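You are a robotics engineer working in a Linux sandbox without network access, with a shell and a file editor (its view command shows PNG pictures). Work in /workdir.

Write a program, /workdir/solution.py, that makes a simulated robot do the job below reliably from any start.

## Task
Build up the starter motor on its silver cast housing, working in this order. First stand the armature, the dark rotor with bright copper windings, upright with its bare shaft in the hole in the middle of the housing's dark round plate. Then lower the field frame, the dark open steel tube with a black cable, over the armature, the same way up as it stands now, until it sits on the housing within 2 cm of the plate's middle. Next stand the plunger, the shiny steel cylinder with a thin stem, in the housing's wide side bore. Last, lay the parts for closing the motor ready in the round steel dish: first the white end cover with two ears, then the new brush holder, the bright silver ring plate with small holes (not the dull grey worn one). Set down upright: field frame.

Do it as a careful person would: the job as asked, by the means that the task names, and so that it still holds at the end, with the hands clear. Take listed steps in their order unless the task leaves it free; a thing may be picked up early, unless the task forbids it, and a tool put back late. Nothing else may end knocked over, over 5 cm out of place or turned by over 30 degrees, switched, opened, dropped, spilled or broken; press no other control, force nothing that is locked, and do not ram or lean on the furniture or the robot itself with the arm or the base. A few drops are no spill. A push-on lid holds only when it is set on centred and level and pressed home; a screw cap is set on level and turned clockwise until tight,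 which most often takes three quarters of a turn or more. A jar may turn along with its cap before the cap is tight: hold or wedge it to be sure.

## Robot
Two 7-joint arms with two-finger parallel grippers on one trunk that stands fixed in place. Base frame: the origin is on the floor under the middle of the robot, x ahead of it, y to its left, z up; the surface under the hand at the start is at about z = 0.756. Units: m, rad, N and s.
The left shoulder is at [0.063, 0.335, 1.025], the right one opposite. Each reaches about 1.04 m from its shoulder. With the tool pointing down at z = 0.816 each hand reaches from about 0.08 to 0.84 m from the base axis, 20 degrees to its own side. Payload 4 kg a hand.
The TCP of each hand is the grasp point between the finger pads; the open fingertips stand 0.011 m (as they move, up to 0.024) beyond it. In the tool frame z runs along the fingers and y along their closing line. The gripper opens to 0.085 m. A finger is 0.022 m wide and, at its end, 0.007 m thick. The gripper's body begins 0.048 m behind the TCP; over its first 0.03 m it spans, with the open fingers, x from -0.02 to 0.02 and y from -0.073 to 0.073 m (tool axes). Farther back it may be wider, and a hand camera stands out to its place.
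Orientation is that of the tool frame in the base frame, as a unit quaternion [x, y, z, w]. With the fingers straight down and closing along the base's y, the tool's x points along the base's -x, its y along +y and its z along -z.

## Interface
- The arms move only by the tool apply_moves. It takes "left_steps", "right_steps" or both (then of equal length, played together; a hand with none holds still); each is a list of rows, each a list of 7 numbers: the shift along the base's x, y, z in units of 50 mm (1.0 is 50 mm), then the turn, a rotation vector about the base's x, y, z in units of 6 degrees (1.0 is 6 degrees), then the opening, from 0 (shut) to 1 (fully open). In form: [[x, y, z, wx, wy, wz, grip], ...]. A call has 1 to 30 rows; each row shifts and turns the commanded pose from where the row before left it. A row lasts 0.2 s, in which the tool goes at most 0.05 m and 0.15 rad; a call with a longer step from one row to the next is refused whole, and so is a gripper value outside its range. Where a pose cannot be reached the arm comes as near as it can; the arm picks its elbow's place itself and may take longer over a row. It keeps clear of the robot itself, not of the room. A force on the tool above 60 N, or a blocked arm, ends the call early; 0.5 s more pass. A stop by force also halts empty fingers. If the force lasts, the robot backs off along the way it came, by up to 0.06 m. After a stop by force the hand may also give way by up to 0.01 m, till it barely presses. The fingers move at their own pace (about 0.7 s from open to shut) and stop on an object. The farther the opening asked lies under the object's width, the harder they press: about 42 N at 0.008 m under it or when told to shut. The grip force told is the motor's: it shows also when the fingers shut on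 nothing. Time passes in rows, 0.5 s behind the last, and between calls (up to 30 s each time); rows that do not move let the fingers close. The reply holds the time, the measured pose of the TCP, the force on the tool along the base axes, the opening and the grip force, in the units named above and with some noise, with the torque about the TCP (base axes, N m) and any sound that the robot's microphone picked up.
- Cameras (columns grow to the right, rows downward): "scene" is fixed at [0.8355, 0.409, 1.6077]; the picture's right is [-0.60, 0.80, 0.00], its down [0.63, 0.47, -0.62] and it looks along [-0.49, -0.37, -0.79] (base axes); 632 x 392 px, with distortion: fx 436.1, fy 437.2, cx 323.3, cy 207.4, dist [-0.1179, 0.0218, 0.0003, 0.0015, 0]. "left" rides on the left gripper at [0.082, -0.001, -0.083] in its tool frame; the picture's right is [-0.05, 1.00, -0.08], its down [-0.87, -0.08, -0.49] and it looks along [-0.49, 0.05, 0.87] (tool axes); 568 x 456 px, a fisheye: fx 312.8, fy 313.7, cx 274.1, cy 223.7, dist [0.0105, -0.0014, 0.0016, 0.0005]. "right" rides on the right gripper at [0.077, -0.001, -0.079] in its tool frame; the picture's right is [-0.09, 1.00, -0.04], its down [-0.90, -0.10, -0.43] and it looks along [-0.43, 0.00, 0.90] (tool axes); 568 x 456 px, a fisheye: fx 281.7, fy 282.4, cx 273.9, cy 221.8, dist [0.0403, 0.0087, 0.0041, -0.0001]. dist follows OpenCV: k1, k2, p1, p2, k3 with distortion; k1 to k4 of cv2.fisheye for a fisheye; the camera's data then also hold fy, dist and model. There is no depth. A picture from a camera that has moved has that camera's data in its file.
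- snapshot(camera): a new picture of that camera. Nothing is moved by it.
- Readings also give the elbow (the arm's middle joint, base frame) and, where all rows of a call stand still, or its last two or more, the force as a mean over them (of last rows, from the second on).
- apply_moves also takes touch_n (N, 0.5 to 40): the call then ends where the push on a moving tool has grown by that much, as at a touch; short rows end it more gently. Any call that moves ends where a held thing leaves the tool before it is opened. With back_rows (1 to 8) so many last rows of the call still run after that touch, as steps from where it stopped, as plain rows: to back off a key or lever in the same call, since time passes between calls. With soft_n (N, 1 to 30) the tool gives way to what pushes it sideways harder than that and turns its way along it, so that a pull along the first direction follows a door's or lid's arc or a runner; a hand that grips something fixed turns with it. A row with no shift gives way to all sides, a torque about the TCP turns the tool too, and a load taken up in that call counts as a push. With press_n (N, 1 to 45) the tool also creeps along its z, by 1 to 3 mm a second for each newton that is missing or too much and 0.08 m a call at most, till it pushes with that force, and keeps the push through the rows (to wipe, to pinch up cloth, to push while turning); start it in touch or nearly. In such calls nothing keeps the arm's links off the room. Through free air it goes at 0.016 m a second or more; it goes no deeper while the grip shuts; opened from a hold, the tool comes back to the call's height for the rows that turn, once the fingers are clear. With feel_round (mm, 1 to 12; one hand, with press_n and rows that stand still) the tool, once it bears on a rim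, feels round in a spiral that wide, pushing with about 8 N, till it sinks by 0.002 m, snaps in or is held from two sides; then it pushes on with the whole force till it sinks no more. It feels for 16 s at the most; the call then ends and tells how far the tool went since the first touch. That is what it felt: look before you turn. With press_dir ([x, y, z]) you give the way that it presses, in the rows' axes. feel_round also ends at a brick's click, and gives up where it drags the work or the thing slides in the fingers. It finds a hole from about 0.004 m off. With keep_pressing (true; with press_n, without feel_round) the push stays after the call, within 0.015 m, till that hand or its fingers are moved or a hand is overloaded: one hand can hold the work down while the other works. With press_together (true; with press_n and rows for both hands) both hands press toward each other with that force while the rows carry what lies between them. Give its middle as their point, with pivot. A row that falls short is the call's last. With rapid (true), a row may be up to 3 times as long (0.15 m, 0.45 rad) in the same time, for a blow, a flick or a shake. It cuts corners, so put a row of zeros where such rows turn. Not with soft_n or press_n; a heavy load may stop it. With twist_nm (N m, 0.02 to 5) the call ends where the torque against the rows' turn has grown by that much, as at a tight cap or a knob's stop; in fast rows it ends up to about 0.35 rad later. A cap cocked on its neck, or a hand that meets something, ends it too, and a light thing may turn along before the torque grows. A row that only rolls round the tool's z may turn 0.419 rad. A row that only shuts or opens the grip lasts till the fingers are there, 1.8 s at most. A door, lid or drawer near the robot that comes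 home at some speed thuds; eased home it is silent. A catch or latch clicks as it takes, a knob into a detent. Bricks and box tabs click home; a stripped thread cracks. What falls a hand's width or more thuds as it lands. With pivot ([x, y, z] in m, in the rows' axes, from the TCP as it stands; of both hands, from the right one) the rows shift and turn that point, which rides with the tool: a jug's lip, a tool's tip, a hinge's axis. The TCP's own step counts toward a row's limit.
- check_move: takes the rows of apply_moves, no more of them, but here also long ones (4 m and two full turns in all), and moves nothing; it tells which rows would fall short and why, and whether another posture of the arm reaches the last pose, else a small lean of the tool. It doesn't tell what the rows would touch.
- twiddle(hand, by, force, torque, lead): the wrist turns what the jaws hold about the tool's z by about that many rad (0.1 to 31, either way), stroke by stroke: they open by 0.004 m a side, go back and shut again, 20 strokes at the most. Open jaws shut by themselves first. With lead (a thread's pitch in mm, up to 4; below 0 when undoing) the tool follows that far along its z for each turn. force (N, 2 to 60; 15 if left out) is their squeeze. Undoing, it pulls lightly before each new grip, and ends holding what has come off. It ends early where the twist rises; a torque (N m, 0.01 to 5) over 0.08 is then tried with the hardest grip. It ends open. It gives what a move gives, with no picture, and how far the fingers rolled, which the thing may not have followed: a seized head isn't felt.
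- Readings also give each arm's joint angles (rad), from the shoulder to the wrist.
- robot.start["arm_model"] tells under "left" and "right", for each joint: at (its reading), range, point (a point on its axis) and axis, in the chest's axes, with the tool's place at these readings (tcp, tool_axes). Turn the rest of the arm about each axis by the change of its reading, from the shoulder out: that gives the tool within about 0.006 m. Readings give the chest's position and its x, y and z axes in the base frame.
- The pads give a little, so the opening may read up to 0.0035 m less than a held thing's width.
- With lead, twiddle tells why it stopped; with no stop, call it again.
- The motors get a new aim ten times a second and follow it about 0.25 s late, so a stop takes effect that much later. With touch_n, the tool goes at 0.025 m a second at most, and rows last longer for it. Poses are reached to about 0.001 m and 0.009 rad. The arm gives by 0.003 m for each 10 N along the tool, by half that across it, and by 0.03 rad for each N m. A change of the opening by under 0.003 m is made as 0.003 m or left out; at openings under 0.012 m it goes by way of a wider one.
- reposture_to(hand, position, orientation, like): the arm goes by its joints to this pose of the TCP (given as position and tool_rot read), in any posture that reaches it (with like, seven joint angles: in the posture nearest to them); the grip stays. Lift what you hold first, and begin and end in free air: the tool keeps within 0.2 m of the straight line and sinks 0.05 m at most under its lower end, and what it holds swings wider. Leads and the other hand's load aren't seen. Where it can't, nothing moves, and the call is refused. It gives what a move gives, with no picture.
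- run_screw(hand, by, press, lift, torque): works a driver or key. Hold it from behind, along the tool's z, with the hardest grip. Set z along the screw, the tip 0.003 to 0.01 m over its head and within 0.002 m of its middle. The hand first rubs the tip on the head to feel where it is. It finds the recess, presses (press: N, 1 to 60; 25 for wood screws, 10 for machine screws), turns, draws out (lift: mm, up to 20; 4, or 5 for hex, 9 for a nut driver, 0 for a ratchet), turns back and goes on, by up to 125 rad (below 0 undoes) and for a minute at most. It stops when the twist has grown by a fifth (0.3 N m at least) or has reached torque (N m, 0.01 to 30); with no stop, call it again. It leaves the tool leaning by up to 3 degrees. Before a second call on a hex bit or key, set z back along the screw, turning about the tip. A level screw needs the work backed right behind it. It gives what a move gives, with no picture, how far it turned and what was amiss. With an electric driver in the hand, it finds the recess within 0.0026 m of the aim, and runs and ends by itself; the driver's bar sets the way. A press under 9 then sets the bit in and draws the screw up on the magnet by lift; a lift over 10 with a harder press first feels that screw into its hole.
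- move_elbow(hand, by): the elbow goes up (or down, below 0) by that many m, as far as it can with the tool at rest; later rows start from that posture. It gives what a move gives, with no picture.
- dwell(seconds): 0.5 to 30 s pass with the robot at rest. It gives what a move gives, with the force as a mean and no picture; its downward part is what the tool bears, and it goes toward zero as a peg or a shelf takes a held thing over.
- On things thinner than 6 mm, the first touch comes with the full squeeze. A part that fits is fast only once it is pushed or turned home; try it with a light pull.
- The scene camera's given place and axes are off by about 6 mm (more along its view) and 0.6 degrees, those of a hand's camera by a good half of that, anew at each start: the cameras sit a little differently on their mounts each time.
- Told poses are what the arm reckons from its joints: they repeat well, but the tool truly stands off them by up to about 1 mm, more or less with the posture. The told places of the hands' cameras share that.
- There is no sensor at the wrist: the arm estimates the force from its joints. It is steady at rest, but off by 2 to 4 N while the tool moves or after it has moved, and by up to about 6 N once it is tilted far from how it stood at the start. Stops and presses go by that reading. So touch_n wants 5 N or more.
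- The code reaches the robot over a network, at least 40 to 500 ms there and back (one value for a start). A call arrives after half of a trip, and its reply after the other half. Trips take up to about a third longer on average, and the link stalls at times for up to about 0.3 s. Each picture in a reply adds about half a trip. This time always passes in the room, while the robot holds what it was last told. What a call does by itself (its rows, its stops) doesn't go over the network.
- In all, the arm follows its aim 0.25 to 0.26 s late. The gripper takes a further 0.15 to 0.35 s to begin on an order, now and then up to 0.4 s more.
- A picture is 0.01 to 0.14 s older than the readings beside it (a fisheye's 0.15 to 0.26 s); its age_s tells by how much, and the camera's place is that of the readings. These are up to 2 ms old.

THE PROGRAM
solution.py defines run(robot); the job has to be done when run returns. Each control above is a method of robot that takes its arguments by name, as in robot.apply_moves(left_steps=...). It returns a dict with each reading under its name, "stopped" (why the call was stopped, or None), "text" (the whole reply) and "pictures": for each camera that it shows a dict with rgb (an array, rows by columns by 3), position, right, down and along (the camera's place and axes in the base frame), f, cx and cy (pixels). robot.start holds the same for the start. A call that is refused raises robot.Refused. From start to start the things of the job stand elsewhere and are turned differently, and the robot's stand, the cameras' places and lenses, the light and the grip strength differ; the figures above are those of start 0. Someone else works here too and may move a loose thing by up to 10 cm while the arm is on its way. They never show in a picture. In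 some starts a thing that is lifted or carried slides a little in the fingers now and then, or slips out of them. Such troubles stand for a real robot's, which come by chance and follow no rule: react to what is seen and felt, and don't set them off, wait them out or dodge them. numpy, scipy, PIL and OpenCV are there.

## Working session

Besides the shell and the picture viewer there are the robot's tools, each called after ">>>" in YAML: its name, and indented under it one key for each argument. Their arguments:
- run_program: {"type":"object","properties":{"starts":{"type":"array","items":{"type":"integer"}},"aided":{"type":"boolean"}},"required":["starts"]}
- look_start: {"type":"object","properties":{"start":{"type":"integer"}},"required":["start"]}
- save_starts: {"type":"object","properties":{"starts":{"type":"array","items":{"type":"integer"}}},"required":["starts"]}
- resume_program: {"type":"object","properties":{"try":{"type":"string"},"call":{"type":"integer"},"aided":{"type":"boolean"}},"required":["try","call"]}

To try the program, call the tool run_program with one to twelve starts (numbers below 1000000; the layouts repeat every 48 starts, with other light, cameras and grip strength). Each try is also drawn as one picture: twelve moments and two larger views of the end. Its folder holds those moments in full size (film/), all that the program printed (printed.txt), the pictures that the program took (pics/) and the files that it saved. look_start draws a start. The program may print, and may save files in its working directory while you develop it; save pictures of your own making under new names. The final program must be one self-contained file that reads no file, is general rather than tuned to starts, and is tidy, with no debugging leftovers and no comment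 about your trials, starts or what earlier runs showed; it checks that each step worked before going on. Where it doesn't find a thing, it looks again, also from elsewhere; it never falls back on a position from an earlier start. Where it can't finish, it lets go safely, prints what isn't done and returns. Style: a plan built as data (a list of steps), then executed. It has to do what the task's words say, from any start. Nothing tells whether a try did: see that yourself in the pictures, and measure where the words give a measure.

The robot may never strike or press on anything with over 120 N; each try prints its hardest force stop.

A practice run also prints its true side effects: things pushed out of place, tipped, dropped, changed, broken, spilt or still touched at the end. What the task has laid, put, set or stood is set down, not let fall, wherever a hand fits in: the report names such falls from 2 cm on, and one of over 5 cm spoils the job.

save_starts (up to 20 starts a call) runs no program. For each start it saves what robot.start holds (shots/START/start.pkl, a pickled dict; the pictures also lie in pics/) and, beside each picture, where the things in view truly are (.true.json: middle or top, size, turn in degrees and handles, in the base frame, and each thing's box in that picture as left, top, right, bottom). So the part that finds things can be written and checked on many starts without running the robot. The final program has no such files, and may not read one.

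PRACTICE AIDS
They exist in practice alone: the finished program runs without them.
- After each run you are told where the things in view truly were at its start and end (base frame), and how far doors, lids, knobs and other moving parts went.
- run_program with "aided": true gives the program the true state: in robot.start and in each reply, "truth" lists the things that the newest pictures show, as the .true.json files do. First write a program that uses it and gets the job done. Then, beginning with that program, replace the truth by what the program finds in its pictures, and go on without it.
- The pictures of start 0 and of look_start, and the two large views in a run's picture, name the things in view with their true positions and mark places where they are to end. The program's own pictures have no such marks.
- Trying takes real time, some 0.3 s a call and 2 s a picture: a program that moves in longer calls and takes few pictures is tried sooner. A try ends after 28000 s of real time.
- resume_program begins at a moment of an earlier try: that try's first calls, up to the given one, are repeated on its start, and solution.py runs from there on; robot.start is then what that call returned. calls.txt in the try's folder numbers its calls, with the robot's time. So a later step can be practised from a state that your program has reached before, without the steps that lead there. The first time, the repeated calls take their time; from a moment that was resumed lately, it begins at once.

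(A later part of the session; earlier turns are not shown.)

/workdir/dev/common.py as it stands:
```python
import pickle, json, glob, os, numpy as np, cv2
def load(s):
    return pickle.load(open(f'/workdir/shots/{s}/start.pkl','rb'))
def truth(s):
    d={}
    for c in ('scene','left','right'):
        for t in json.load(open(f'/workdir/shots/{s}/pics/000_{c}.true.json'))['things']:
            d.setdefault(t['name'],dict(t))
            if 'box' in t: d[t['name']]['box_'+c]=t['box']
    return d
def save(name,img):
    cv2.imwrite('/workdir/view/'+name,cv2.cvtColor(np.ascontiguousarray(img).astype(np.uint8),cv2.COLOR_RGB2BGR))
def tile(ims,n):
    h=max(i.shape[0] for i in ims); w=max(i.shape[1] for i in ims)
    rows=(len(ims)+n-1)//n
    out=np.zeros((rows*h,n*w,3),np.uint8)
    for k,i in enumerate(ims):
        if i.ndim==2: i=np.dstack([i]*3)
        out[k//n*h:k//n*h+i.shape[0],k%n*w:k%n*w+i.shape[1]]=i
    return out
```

View /workdir/view/a.png

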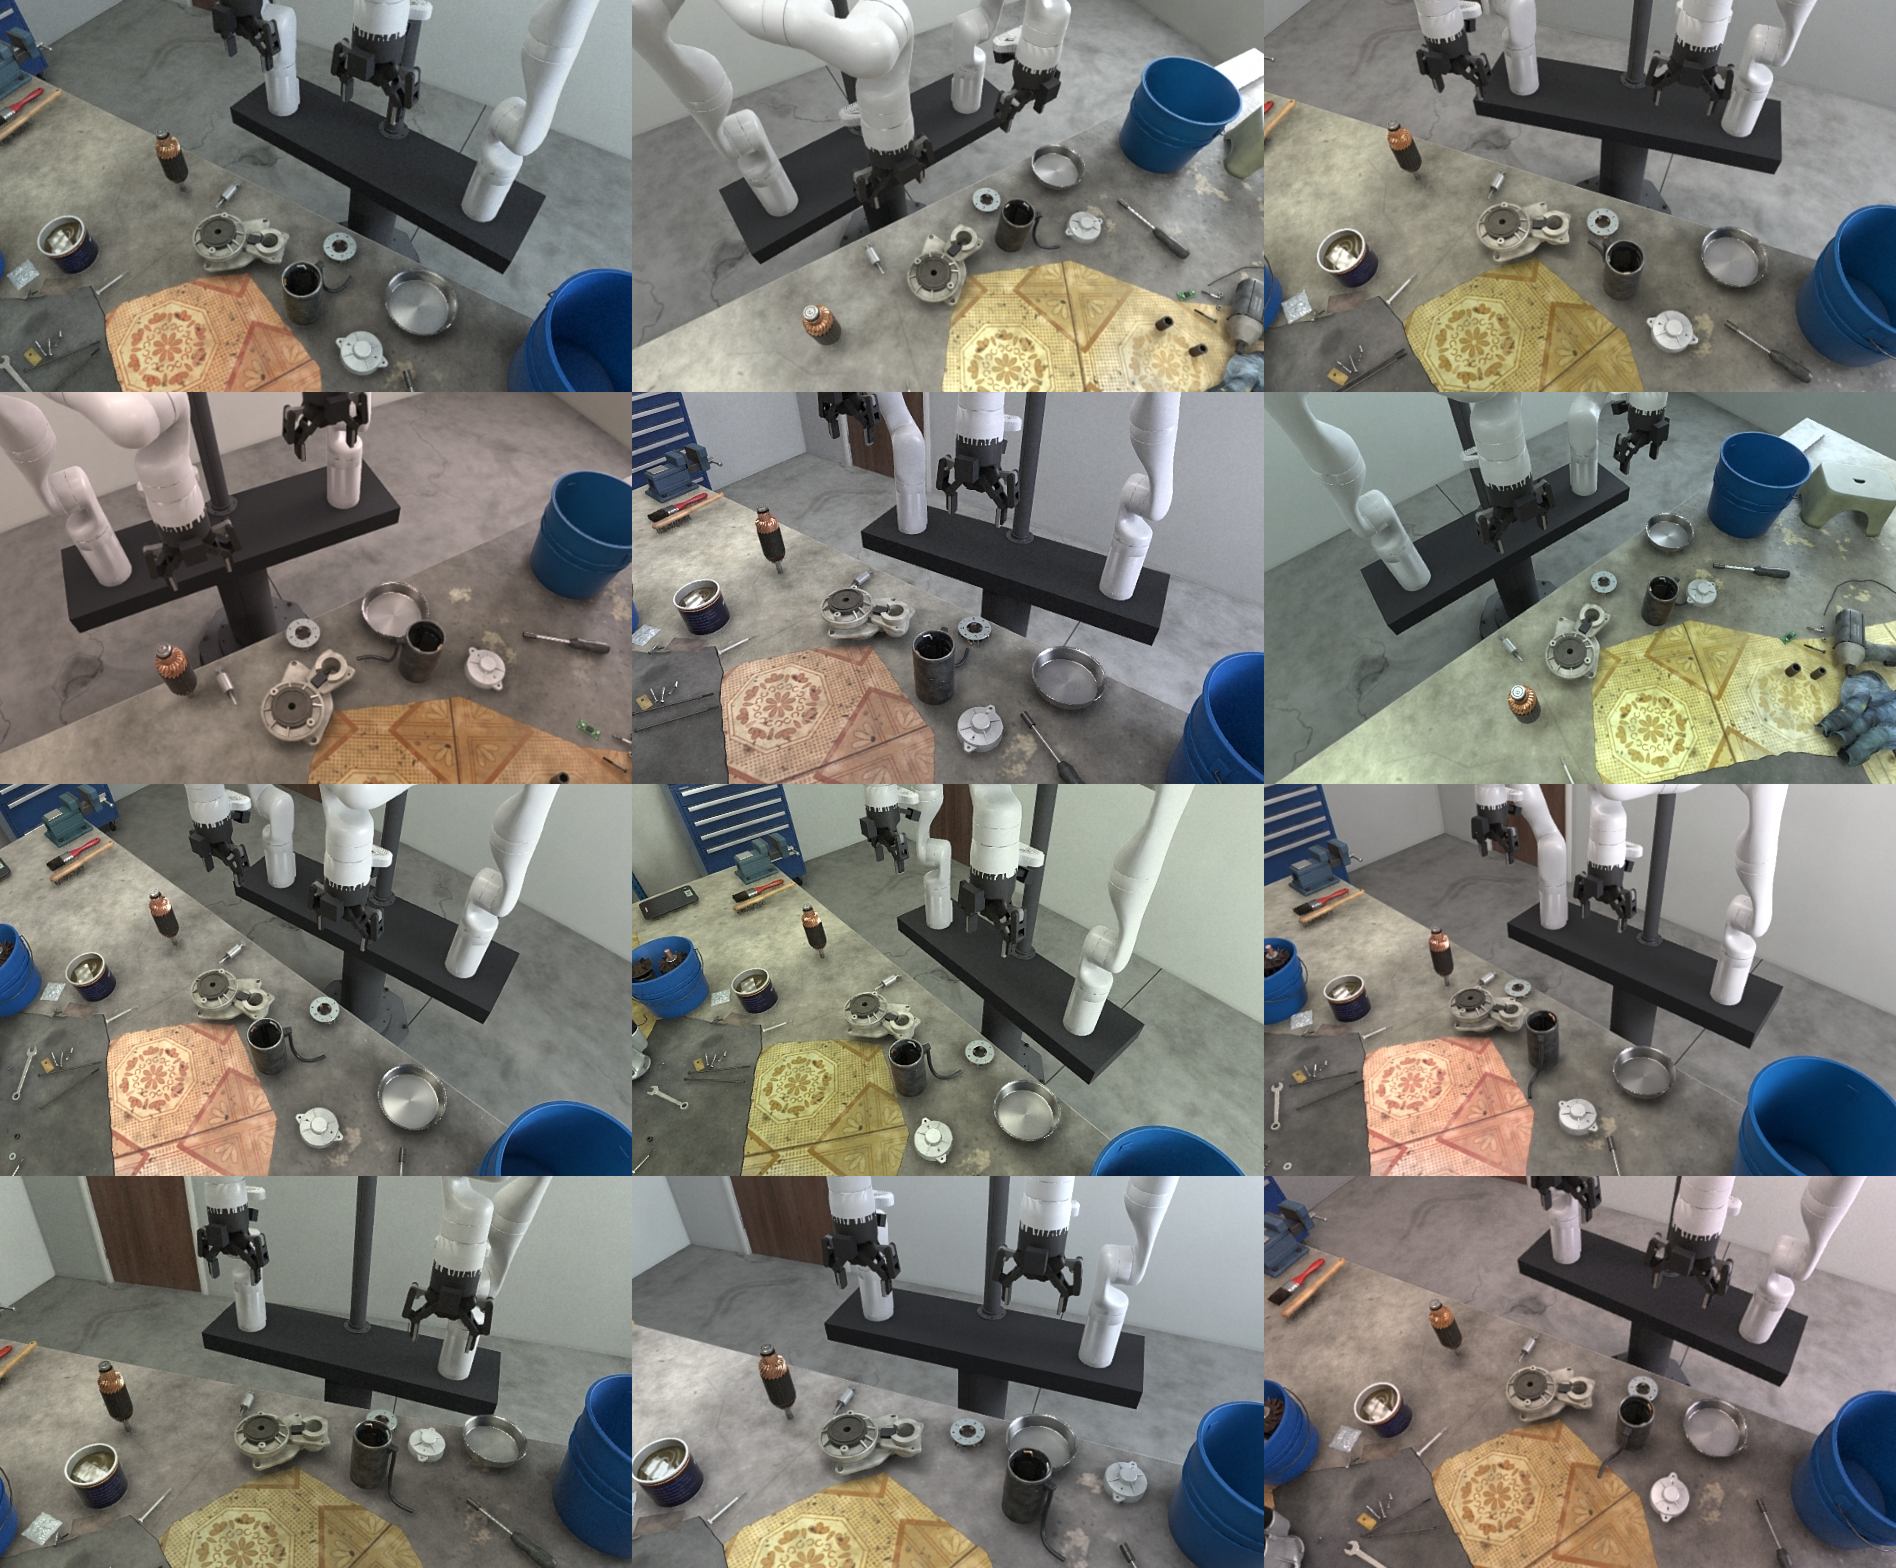

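View /workdir/view/b.png

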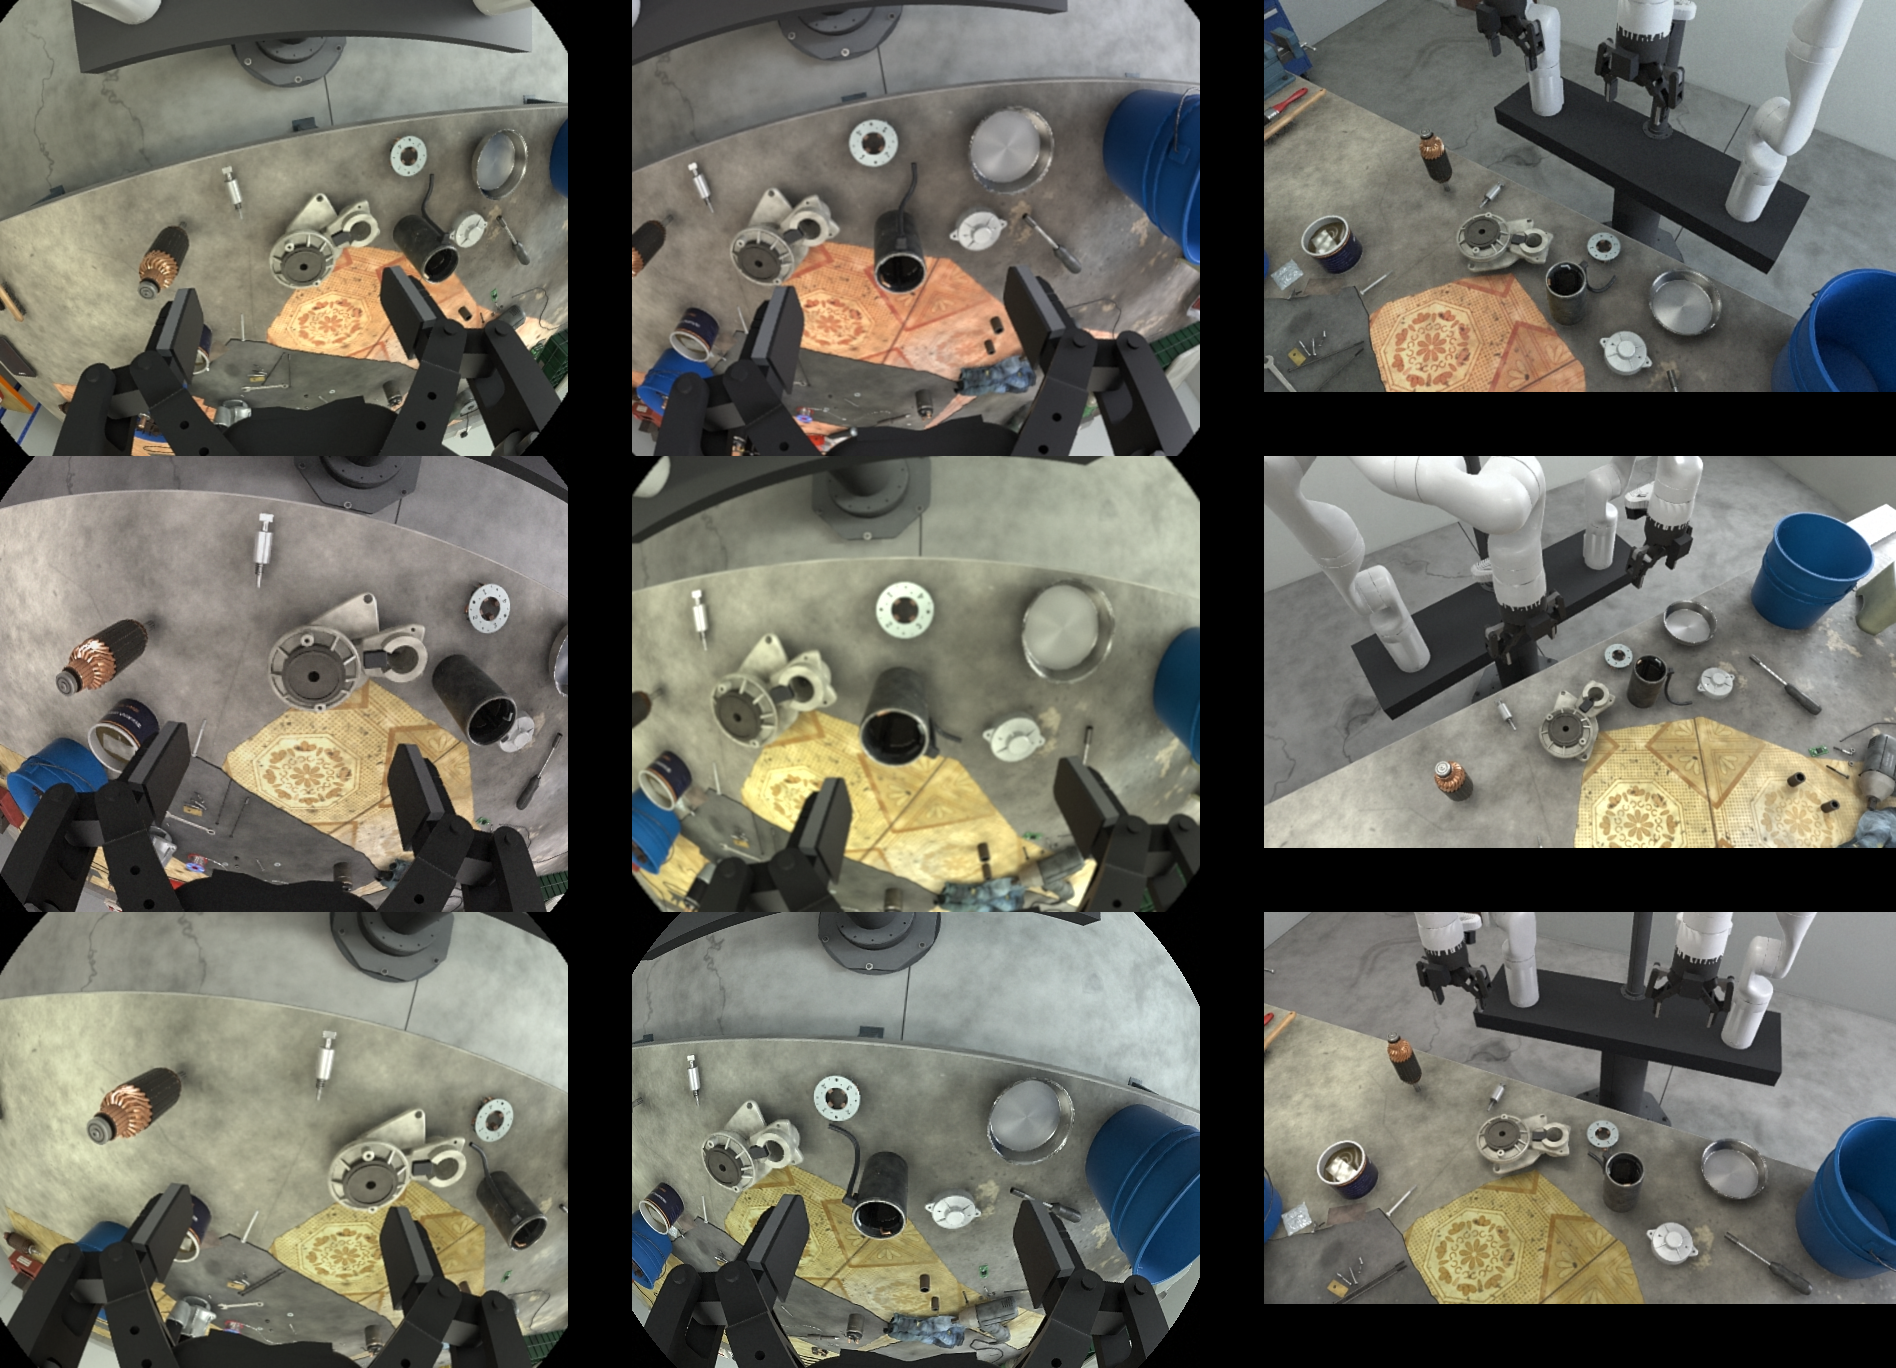

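```bash
cd /workdir; cat > dev/explore1.py <<'EOF'
import numpy as np, time, pickle, os, sys
from scipy.spatial.transform import Rotation as Rot
DOWN=np.diag([1.,-1,-1])
def att(yaw,pitch=0):
    return Rot.from_euler('z',yaw,degrees=True).as_matrix()@Rot.from_euler('y',pitch,degrees=True).as_matrix()@DOWN
class Hand:
    def __init__(s,robot,n):
        s.r=robot;s.n=n;st=robot.start
        s.p=np.array(st[n+'_position']);s.R=Rot.from_quat(st[n+'_tool_rot']).as_matrix()
        s.yaw=180 if n=='right' else -180;s.pitch=0;s.g=1
        c=st['pictures'][n]
        s.cp=s.R.T@(c['position']-s.p);s.ca=s.R.T@c['along']
    def go(s,p,yaw=None,pitch=None,**kw):
        yaw=s.yaw if yaw is None else yaw;pitch=s.pitch if pitch is None else pitch
        p=np.array(p,float)
        n=int(max(1,np.ceil(np.linalg.norm(p-s.p)/.04),np.ceil(np.hypot(yaw-s.yaw,pitch-s.pitch)/8)))
        rows=[];R=s.R
        for i in range(1,n+1):
            R2=att(s.yaw+(yaw-s.yaw)*i/n,s.pitch+(pitch-s.pitch)*i/n)
            rows.append([*((p-s.p)/n/.05),*(Rot.from_matrix(R2@R.T).as_rotvec(degrees=True)/6),s.g]);R=R2
        for i in range(0,n,30):
            t=time.time()
            o=s.r.apply_moves(**{s.n+'_steps':[[float(x) for x in r] for r in rows[i:i+30]]},**kw)
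        s.p,s.R,s.yaw,s.pitch=p,R,yaw,pitch
        e=Rot.from_matrix(Rot.from_quat(o[s.n+'_tool_rot']).as_matrix()@R.T).as_rotvec(degrees=True)
        print(s.n,'t',o['t'],'real',round(time.time()-t,1),n,'err',np.round((o[s.n+'_position']-p)*1000,1),np.round(e,2),o['stopped'],list(o['pictures']),o[s.n+'_joint angles'],o[s.n+'_wrist_force'])
        return o
def run(robot):
    print(os.getcwd(),sys.path,os.path.exists('/workdir/dev'),os.cpu_count())
    T={t['name']:t for t in robot.start['truth']}
    H={n:Hand(robot,n) for n in ('left','right')}
    z0=T['armature']['foot_top_z'][0]
    shots=[]
    def look(n,tag,tgt,yaw,pitch,d,via=None):
        h=H[n];R=att(yaw,pitch);p=np.array(tgt)-d*R@h.ca-R@h.cp
        if via:
            h.go([*h.p[:2],max(via,h.p[2])]);h.go([*p[:2],max(via,p[2])],yaw,pitch)
        o=h.go(p,yaw,pitch)
        t=time.time();o=robot.snapshot(camera=n);print('snap',tag,o['t'],round(time.time()-t,1),np.round((o[n+'_position']-p)*1000,1))
        shots.append((tag,n,{k:(v if k!='pictures' else {c:dict(q) for c,q in v.items()}) for k,v in o.items()}))
    c=lambda n,z:[*T[n].get('centre',T[n].get('top'))[:2],z0+z]
    o=robot.check_move(right_steps=[[4,0,0,0,0,0,1],[0,0,0,0,0,15,1],[14,0,0,0,0,0,1]]);print(o)
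    H['left'].go([.4,.3,1.15],-90)
    o=H['right'].go([.45,-.2,1.15],0);print(o['text'])
    look('right','armtop',c('armature',.211),0,-25,.18,1.15)
    look('right','armobl',c('armature',.17),90,15,.22,1.1)
    look('right','armside',c('armature',.09),-90,35,.27,1.12)
    look('right','armside2',c('armature',.17),-90,50,.22)
    look('right','plunger',c('solenoid plunger',.01),90,-10,.18,1.12)
    look('right','housing',c('drive housing',.08),0,-25,.2,1.1)
    look('right','bore',[.498,.01,z0+.06],0,-25,.19)
    look('right','housing2',c('drive housing',.06),0,25,.24)
    look('right','housing3',c('drive housing',.06),150,15,.24,1.05)
    H['right'].go([*H['right'].p[:2],1.15]);H['right'].go([.35,-.4,1.15],0,0)
    look('left','frame',c('field frame',.135),0,-28,.18,1.15)
    look('left','frame2',c('field frame',.09),-150,15,.25,1.05)
    look('left','holder',c('brush holder',.019),-90,-20,.17,1.05)
    look('left','holder2',c('brush holder',.01),90,25,.2,1.0)
    look('left','cover',c('end cover',.03),0,-20,.17,1.05)
    look('left','cover2',c('end cover',.02),0,30,.2)
    look('left','dish',c('steel parts dish',.03),0,-25,.2,1.0)
    look('left','dish2',c('steel parts dish',.03),0,20,.25)
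    pickle.dump(shots,open('shots.pkl','wb'))
EOF
cp dev/explore1.py solution.py
```

```text
(no output)
```

>>> run_program:
  starts: [0]
  aided: true

```text
start 0: the program crashed; ended at 12 s after 7 calls; force stops 0; side effects: none; picture: runs/004_start0/film.png
truly, at the start (base frame, m): armature middle [0.485, -0.312, 0.861], turned -4.0 degrees; housing bearing bore top [0.553, -0.092, 0.796], turned -84.0 degrees; field frame middle [0.545, 0.143, 0.823], turned -160.0 degrees; field frame seat top [0.553, -0.092, 0.838], turned -84.0 degrees; solenoid plunger middle [0.431, -0.201, 0.767], turned -83.0 degrees; end cover middle [0.563, 0.299, 0.775], turned 100.0 degrees; screw dish top [0.408, 0.341, 0.77], turned -44.0 degrees; brush holder middle [0.388, 0.121, 0.765], turned -43.0 degrees; field lead middle [0.484, 0.164, 0.797]; drive housing middle [0.53, -0.048, 0.799], turned -84.0 degrees; number two carbon brush middle [0.402, 0.136, 0.764], slid to -0.0 (shut 0.0, open 0.007); steel parts dish middle [0.408, 0.341, 0.777], turned -44.0 degrees
truly, at the end (base frame, m): armature middle [0.485, -0.312, 0.861], turned -4.0 degrees; housing bearing bore top [0.553, -0.092, 0.796], turned -84.0 degrees; field frame middle [0.545, 0.143, 0.823], turned -160.0 degrees; field frame seat top [0.553, -0.092, 0.838], turned -84.0 degrees; solenoid plunger middle [0.431, -0.201, 0.767], turned -83.0 degrees; plunger bore top [0.498, 0.009, 0.774], turned -84.0 degrees; end cover middle [0.563, 0.299, 0.775], turned 100.0 degrees; screw dish top [0.408, 0.341, 0.77], turned -44.0 degrees; brush holder middle [0.388, 0.121, 0.765], turned -43.0 degrees; drive housing middle [0.53, -0.048, 0.799], turned -84.0 degrees; steel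 parts dish middle [0.408, 0.341, 0.777], turned -44.0 degrees; field lead middle [0.484, 0.164, 0.797]; foil seal middle [0.793, -0.37, 0.825], its own corners [[0.778, -0.335, 0.824], [0.771, -0.4, 0.825], [0.808, -0.405, 0.824], [0.815, -0.339, 0.825]], 100% lying open; number two carbon brush middle [0.402, 0.136, 0.764], slid to -0.0 (shut 0.0, open 0.007); grease tin middle [0.781, -0.369, 0.8], turned -84.0 degrees; number three carbon brush middle [0.373, 0.135, 0.764], slid to -0.0 (shut 0.0, open 0.007)
truly, parts that move: number two carbon brush slides from 0 (shut) to 7 (open) mm: -0 at the start, -0 to -0 on the way, -0 at the end; number three carbon brush slides from 0 (shut) to 7 (open) mm: -0 at the start, -0 to -0 on the way, -0 at the end
.842]}, {'name': 'number two carbon brush', 'centre': [0.402, 0.136, 0.764], 'moves': 'slides', 'axis': [0.69, 0.73, 0.0], 'now': -0.0, 'shut_open': [0.0, 0.007]}, {'name': 'steel parts dish', 'centre': [0.408, 0.341, 0.777], 'size': [0.15, 0.146, 0.042], 'yaw': -44.0, 'tilt': 0, 'foot_top_z': [0.756, 0.798]}], 'pictures': {}}
left t 3.0 real 2.1 12 err [0.2 0.9 0.6] [ 0.08 -0.08  0.32] None [] [0.241, 0.061, 0.173, 1.463, -0.009, 1.618, 1.497] [-1.1, -0.2, 0.9]
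right t 8.2 real 3.7 23 err [ 0.2 -0.2 -0.1] [ 0.11  0.11 -0.11] None [] [0.337, 0.234, 0.028, 1.257, -0.009, 1.653, -0.312] [0.1, -0.2, 2.3]
t: 8.2
left_position: [0.4002, 0.3004, 1.15]
left_tool_rot: [0.708, -0.707, 0.001, -0.002]
left_wrist_force: [-0.7, 0.0, 1.2]
left_ft_torque: [0.01, 0.02, -0.02]
left_gripper_width: 0.0853
left_grip_force: 0.0
left_joint angles: [0.243, 0.059, 0.171, 1.466, -0.007, 1.614, 1.497]
left_elbow: [0.087, 0.3291, 1.445]
right_position: [0.4502, -0.2002, 1.1499]
right_tool_rot: [1.0, -0.001, -0.001, -0.001]
right_wrist_force: [0.1, -0.2, 2.3]
right_ft_torque: [0.1, -0.2, 0.08]
right_gripper_width: 0.0853
right_grip_force: 0.0
right_joint angles: [0.337, 0.234, 0.028, 1.257, -0.009, 1.653, -0.312]
right_elbow: [0.1541, -0.3029, 1.4341]
right joints allow a turn about the tool's z of: [2.793, -3.491]
chest position: [-0.0001, -0.0001, 1.0249]
chest axes: [[1.0, 0.0, 0.0], [0.0, 1.0, 0.0], [0.0, 0.0, 1.0]]
right t 9.0 real 0.8 1 err [-0.1 -0.1 -0.1] [0.11 0.11 0.11] None [] [0.337, 0.234, 0.028, 1.257, -0.009, 1.651, -0.309] [0.2, -0.1, 2.4]
right t 10.4 real 1.0 4 err [-0.2  0.5  0.6] [ 0.02 -0.18 -0.11] None [] [0.206, -0.136, 0.122, 1.742, 0.058, 1.098, -0.096] [1.0, 1.1, 1.1]
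right t 11.6 real 0.9 3 err [-0.5 -0.3  0.3] [-0.2  -0.18 -0.16] None [] [0.19, -0.079, 0.12, 2.044, 0.061, 0.738, -0.106] [0.0, -0.2, 2.7]
Traceback (most recent call last):
  File "solution.py", line 45, in run
    look('right','armtop',c('armature',.211),0,-25,.18,1.15)
    ~~~~^^^^^^^^^^^^^^^^^^^^^^^^^^^^^^^^^^^^^^^^^^^^^^^^^^^^
  File "solution.py", line 39, in look
    t=time.time();o=robot.snapshot(camera=n);print('snap',tag,o['t'],round(time.time()-t,1),np.round((o[n+'_position']-p)*1000,1))
                                                              ~^^^^^
KeyError: 't'
```

```bash
cd /workdir; ls runs/004_start0 runs/004_start0/*/; head -c 1500 runs/004_start0/printed.txt; echo; cat runs/004_start0/calls.txt | cut -c1-200
python3 - <<'EOF'
s=open('dev/explore1.py').read()
s=s.replace("""t=time.time();o=robot.snapshot(camera=n);print('snap',tag,o['t'],round(time.time()-t,1),np.round((o[n+'_position']-p)*1000,1))""","""t=time.time();q=robot.snapshot(camera=n);print('snap',tag,round(time.time()-t,1),list(q) if not shots else '');o={**o,**q}""")
s=s.replace(";print(o)\n",";o.pop('truth');print(o)\n").replace(";print(o['text'])","")
open('dev/explore1.py','w').write(s)
EOF
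cp dev/explore1.py solution.py
```

```text
runs/004_start0:
calls.txt
film
film.png
pics
printed.txt
solution.py

runs/004_start0/film/:
00_0s.png
01_0s.png
02_0s.png
03_8s.png
04_8s.png
05_8s.png
06_8s.png
07_8s.png
08_8s.png
09_12s.png
10_12s.png
11_12s.png

runs/004_start0/pics/:
000_left.json
000_left.png
000_right.json
000_right.png
000_scene.json
000_scene.png
008_right.json
008_right.png
{'stopped': None, 'text': 'right hand would fall short: row 2, 3 (row 2: joint 6, 7 at its end (1 is at the shoulder); short by 0.002 m and 0.82 rad; no clear posture reaches the last pose from here)', 'right hand would fall short': 'row 2, 3 (row 2: joint 6, 7 at its end (1 is at the shoulder); short by 0.002 m and 0.82 rad; no clear posture reaches the last pose from here)', 'truth': [{'name': 'armature', 'centre': [0.485, -0.312, 0.861], 'size': [0.058, 0.058, 0.211], 'yaw': -4.0, 'tilt': 0, 'foot_top_z': [0.756, 0.967]}, {'name': 'housing bearing bore', 'top': [0.553, -0.092, 0.796], 'size': [0.015, 0.015], 'yaw': -84.0}, {'name': 'field frame', 'centre': [0.545, 0.143, 0.823], 'size': [0.095, 0.077, 0.135], 'yaw': -160.0, 'tilt': 0, 'foot_top_z': [0.756, 0.891]}, {'name': 'field frame seat', 'top': [0.553, -0.092, 0.838], 'size': [0.084, 0.084], 'yaw': -84.0}, {'name': 'solenoid plunger', 'centre': [0.431, -0.201, 0.767], 'size': [0.023, 0.023, 0.1], 'yaw': -83.0, 'tilt': 90, 'foot_top_z': [0.756, 0.778]}, {'name': 'end cover', 'centre': [0.563, 0.299, 0.77
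1 0.1 s check_move
2 3.0 s apply_moves
3 8.2 s apply_moves
4 9.0 s apply_moves
5 10.4 s apply_moves
6 11.6 s apply_moves
7 11.7 s snapshot
```

>>> run_program:
  starts: [0]
  aided: true

```text
start 0: the program ran to its end; ended at 105 s after 63 calls; force stops 0; side effects: none; picture: runs/005_start0/film.png
truly, at the start (base frame, m): armature middle [0.485, -0.312, 0.861], turned -4.0 degrees; housing bearing bore top [0.553, -0.092, 0.796], turned -84.0 degrees; field frame middle [0.545, 0.143, 0.823], turned -160.0 degrees; field frame seat top [0.553, -0.092, 0.838], turned -84.0 degrees; solenoid plunger middle [0.431, -0.201, 0.767], turned -83.0 degrees; end cover middle [0.563, 0.299, 0.775], turned 100.0 degrees; screw dish top [0.408, 0.341, 0.77], turned -44.0 degrees; brush holder middle [0.388, 0.121, 0.765], turned -43.0 degrees; field lead middle [0.484, 0.164, 0.797]; drive housing middle [0.53, -0.048, 0.799], turned -84.0 degrees; number two carbon brush middle [0.402, 0.136, 0.764], slid to -0.0 (shut 0.0, open 0.007); steel parts dish middle [0.408, 0.341, 0.777], turned -44.0 degrees
truly, at the end (base frame, m): armature middle [0.485, -0.312, 0.861], turned -4.0 degrees; housing bearing bore top [0.553, -0.092, 0.796], turned -84.0 degrees; field frame middle [0.545, 0.143, 0.823], turned -160.0 degrees; field frame seat top [0.553, -0.092, 0.838], turned -84.0 degrees; solenoid plunger middle [0.431, -0.201, 0.767], turned -83.0 degrees; end cover middle [0.563, 0.299, 0.775], turned 100.0 degrees; screw dish top [0.408, 0.341, 0.77], turned -44.0 degrees; brush holder middle [0.388, 0.121, 0.765], turned -43.0 degrees; steel parts dish middle [0.408, 0.341, 0.777], turned -44.0 degrees; field lead middle [0.484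, 0.164, 0.797]; nut driver middle [0.619, 0.473, 0.771], turned -133.0 degrees; number two carbon brush middle [0.402, 0.136, 0.764], slid to -0.0 (shut 0.0, open 0.007); number four carbon brush middle [0.374, 0.106, 0.764], slid to -0.0 (shut 0.0, open 0.007); empty pail middle [0.394, 0.666, 0.881], turned 162.0 degrees; empty pail handle middle [0.317, 0.691, 0.912], turned to -0.0 degrees (shut 0.0, open 236.0); drive housing middle [0.53, -0.048, 0.799], turned -84.0 degrees
truly, parts that move: number two carbon brush slides from 0 (shut) to 7 (open) mm: -0 at the start, -0 to -0 on the way, -0 at the end; number three carbon brush slides from 0 (shut) to 7 (open) mm: -0 at the start, -0 to -0 on the way, -0 at the end; number four carbon brush slides from 0 (shut) to 7 (open) mm: -0 at the start, -0 to -0 on the way, -0 at the end; number one carbon brush slides from 0 (shut) to 7 (open) mm: -0 at the start, -0 to -0 on the way, -0 at the end; shift lever turns from 0 (shut) to 25 (open) degrees: -0 at the start, -0 to -0 on the way, -0 at the end; empty pail handle turns from 0 (shut) to 236 (open) degrees: -0 at the start, -0 to -0 on the way, -0 at the end
67.9 real 1.0 3 err [-0.3  1.2  0.5] [ 0.06 -0.02 -0.22] None [] [0.778, 0.157, 0.307, 1.799, 0.25, 0.771, -0.623] [-1.9, -0.1, -1.3]
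left t 72.6 real 3.6 20 err [0.7 1.6 0.3] [-0.07 -0.   -0.2 ] None [] [0.403, 0.372, -0.358, 1.443, 0.393, 1.285, 1.787] [-1.3, 1.1, 0.2]
left t 73.8 real 1.1 3 err [ 0.8  1.3 -0.8] [-0.    0.13 -0.07] None [] [0.415, 0.447, -0.339, 1.625, 0.454, 1.051, 1.682] [-1.5, 1.1, -0.3]
snap frame2 0.8 
left t 75.1 real 0.9 3 err [0.7 1.9 0.5] [-0.08 -0.01 -0.09] None [] [0.394, 0.372, -0.368, 1.443, 0.394, 1.285, 1.784] [-2.4, 0.0, -1.6]
left t 77.5 real 1.8 9 err [1.1 1.7 0.2] [ 0.21 -0.04  0.25] None [] [0.017, 0.124, -0.246, 1.778, -0.33, 1.168, 1.424] [-0.1, -1.6, 0.2]
left t 79.3 real 1.4 6 err [ 0.8  1.9 -0.4] [ 0.21  0.07 -0.09] None [] [0.026, 0.492, -0.279, 2.147, -0.459, 0.469, 1.71] [-0.3, 0.0, 1.9]
snap holder 1.1 
left t 81.0 real 1.2 5 err [0.6 1.5 0.3] [ 0.3  -0.16  0.03] None [] [0.04, 0.173, -0.23, 1.892, -0.346, 1.012, 1.478] [-0.2, -0.1, -0.4]
left t 86.5 real 3.7 24 err [-0.5  2.4  0. ] [ 0.01 -0.14  0.11] None [] [0.328, 0.115, 0.29, 2.002, -0.539, 1.075, -1.342] [-1.0, 0.5, 1.3]
left t 87.8 real 1.3 4 err [-0.2  2.4 -0.5] [ 0.01  0.14 -0.11] None [] [0.201, 0.45, 0.175, 2.244, -0.929, 0.656, -0.805] [-0.8, 0.4, 1.9]
snap holder2 0.9 
left t 89.8 real 1.3 6 err [-0.6  2.8 -0.2] [ 0.27 -0.08  0.02] None [] [0.333, 0.056, 0.279, 1.888, -0.48, 1.213, -1.452] [-1.1, 1.0, 0.8]
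left t 93.0 real 2.2 13 err [0.5 2.8 0.1] [ 0.13 -0.15 -0.09] None [] [0.161, 0.185, 0.131, 1.702, -0.014, 0.906, -0.028] [-2.8, -0.1, 0.3]
left t 94.8 real 1.6 6 err [ 0.4  3.3 -0.5] [-0.02 -0.04  0.11] None [] [0.106, 0.49, 0.075, 2.046, -0.073, 0.26, 0.019] [-1.5, 0.2, 0.8]
snap cover 0.8 
left t 97.4 real 1.9 7 err [ 0.2  3.5 -0.9] [0.14 0.13 0.08] None [] [0.04, 1.293, 0.093, 0.363, -0.091, 2.012, -0.007] [0.3, 0.8, 2.3]
snap cover2 1.0 
left t 98.5 real 0.8 4 err [  -1.     3.  -126.1] [ 0.08 -0.2  -0.14] None [] [0.023, 1.265, -0.019, 0.335, 0.003, 2.061, -0.031] [0.9, 1.3, 2.7]
left t 101.7 real 2.8 7 err [   4.7    2.5 -126.3] [ 0.14  0.87 -0.09] None [] [-0.304, 0.175, -0.216, 2.527, -0.059, 0.024, 0.159] [-0.3, -0.1, 1.4]
left t 103.0 real 0.9 4 err [  6.1   2.2 -10.6] [-0.25  1.35  0.06] None [] [-0.3, 0.213, -0.213, 2.531, -0.058, -0.01, 0.157] [-2.1, 0.0, 1.3]
snap dish 0.9 
left t 105.2 real 1.5 6 err [  6.    2.5 -10. ] [-0.09  1.32  0.13] None [] [-0.042, 0.733, 0.01, 1.377, 0.01, 1.401, 0.045] [-0.8, 1.0, 2.2]
snap dish2 1.1
```

```bash
cd /workdir/dev; python3 -c "
from common import *
S=pickle.load(open('../runs/005_start0/shots.pkl','rb'))
ims=[]
for tag,n,o in S:
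    im=o['pictures'][n]['rgb'].copy(); cv2.putText(im,tag,(5,20),0,.7,(255,255,0),2); ims.append(im)
save('a.png',tile(ims[:9],3)); save('b.png',tile(ims[9:],3))
"; grep -c . ../runs/005_start0/printed.txt; sed -n 3,22p ../runs/005_start0/printed.txt | cut -c1-160
```

```text
64
left t 3.1 real 2.2 12 err [ 0.7  0.4 -0.3] [-0.    0.32  0.32] None [] [0.241, 0.066, 0.173, 1.459, -0.01, 1.621, 1.497] [-1.3, -0.2, 0.7]
right t 8.3 real 3.9 23 err [-0.2 -0.4 -0.2] [ 0.11  0.11 -0.23] None [] [0.337, 0.234, 0.028, 1.257, -0.009, 1.653, -0.314] [-0.4, -0.7, 2.2]
right t 9.1 real 0.8 1 err [-0.4 -0.4  0.2] [ 0.11  0.   -0.11] None [] [0.337, 0.232, 0.028, 1.257, -0.009, 1.653, -0.312] [-0.3, -0.7, 2.3]
right t 10.4 real 1.1 4 err [-0.4 -0.5  0.2] [0.06 0.04 0.25] None [] [0.202, -0.134, 0.127, 1.74, 0.052, 1.1, -0.084] [0.8, 0.6, 1.0]
right t 11.7 real 0.8 3 err [-0.8  0.5  0.6] [-0.14 -0.07  0.09] None [] [0.19, -0.079, 0.122, 2.042, 0.056, 0.742, -0.098] [0.2, -0.2, 2.0]
snap armtop 1.0 ['stopped', 'text', 'taken', 'truth', 'pictures']
right t 12.8 real 0.8 2 err [0.1 0.2 0.1] [-0.02 -0.07  0.11] None [] [0.19, -0.119, 0.117, 1.888, 0.054, 0.935, -0.093] [-0.4, -0.1, 0.6]
right t 16.0 real 2.2 13 err [-0.  -0.1  0.4] [-0.03 -0.1  -0.15] None [] [0.393, 0.332, 0.096, 1.312, 0.22, 1.576, 1.26] [0.5, 0.6, 4.0]
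right t 17.0 real 0.9 2 err [-0.9  0.5  0.8] [-0.11 -0.04 -0.32] None [] [0.389, 0.356, 0.086, 1.48, 0.225, 1.391, 1.208] [0.1, 0.0, 4.8]
snap armobl 0.8 
right t 18.3 real 0.9 3 err [-0.7 -0.4  0.7] [ 0.05 -0.18 -0.14] None [] [0.38, 0.326, 0.08, 1.255, 0.223, 1.635, 1.271] [3.0, -3.2, 3.6]
right t 21.1 real 2.0 23 err [ 1.5 99.7  1.2] [ -9.02 -10.54 101.02] None [] [0.148, 0.574, 0.264, 0.913, -0.024, 2.051, 0.295] [1.4, 1.7, 4.1]
right t 22.9 real 1.6 5 err [ 1.2 99.9  0.9] [ -8.96 -10.6  101.24] None [] [0.159, 0.641, 0.236, 1.325, -0.037, 1.578, 0.265] [2.4, -1.7, 4.4]
snap armside 0.9 
right t 24.0 real 1.0 2 err [  1.4 100.2   1.4] [ -9.06 -36.46  95.34] None [] [0.028, 0.616, 0.166, 1.269, -0.202, 1.676, 0.407] [0.8, -1.4, 3.3]
snap armside2 0.8 
right t 25.9 real 1.8 4 err [ 1.3 99.4  1.4] [ -9.09 -36.42  95.24] None [] [-0.075, 0.576, -0.021, 0.913, -0.14, 2.051, 0.272] [2.7, -2.1, 2.2]
right t 31.6 real 3.6 24 err [  0.7 100.6   0.5] [  9.12 -64.13  79.29] None [] [1.758, -0.623, 1.154, 2.117, 0.117, 0.473, 2.667] [2.4, -1.6, -1.0]
right t 33.6 real 1.6 7 err [ -0.3 100.9   0.7] [  9.01 -64.34  79.11] None [] [2.48, -0.915, 2.339, 2.513, 0.6, -0.511, 2.8] [0.9, -1.5, 0.6]
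snap plunger 0.9 
```

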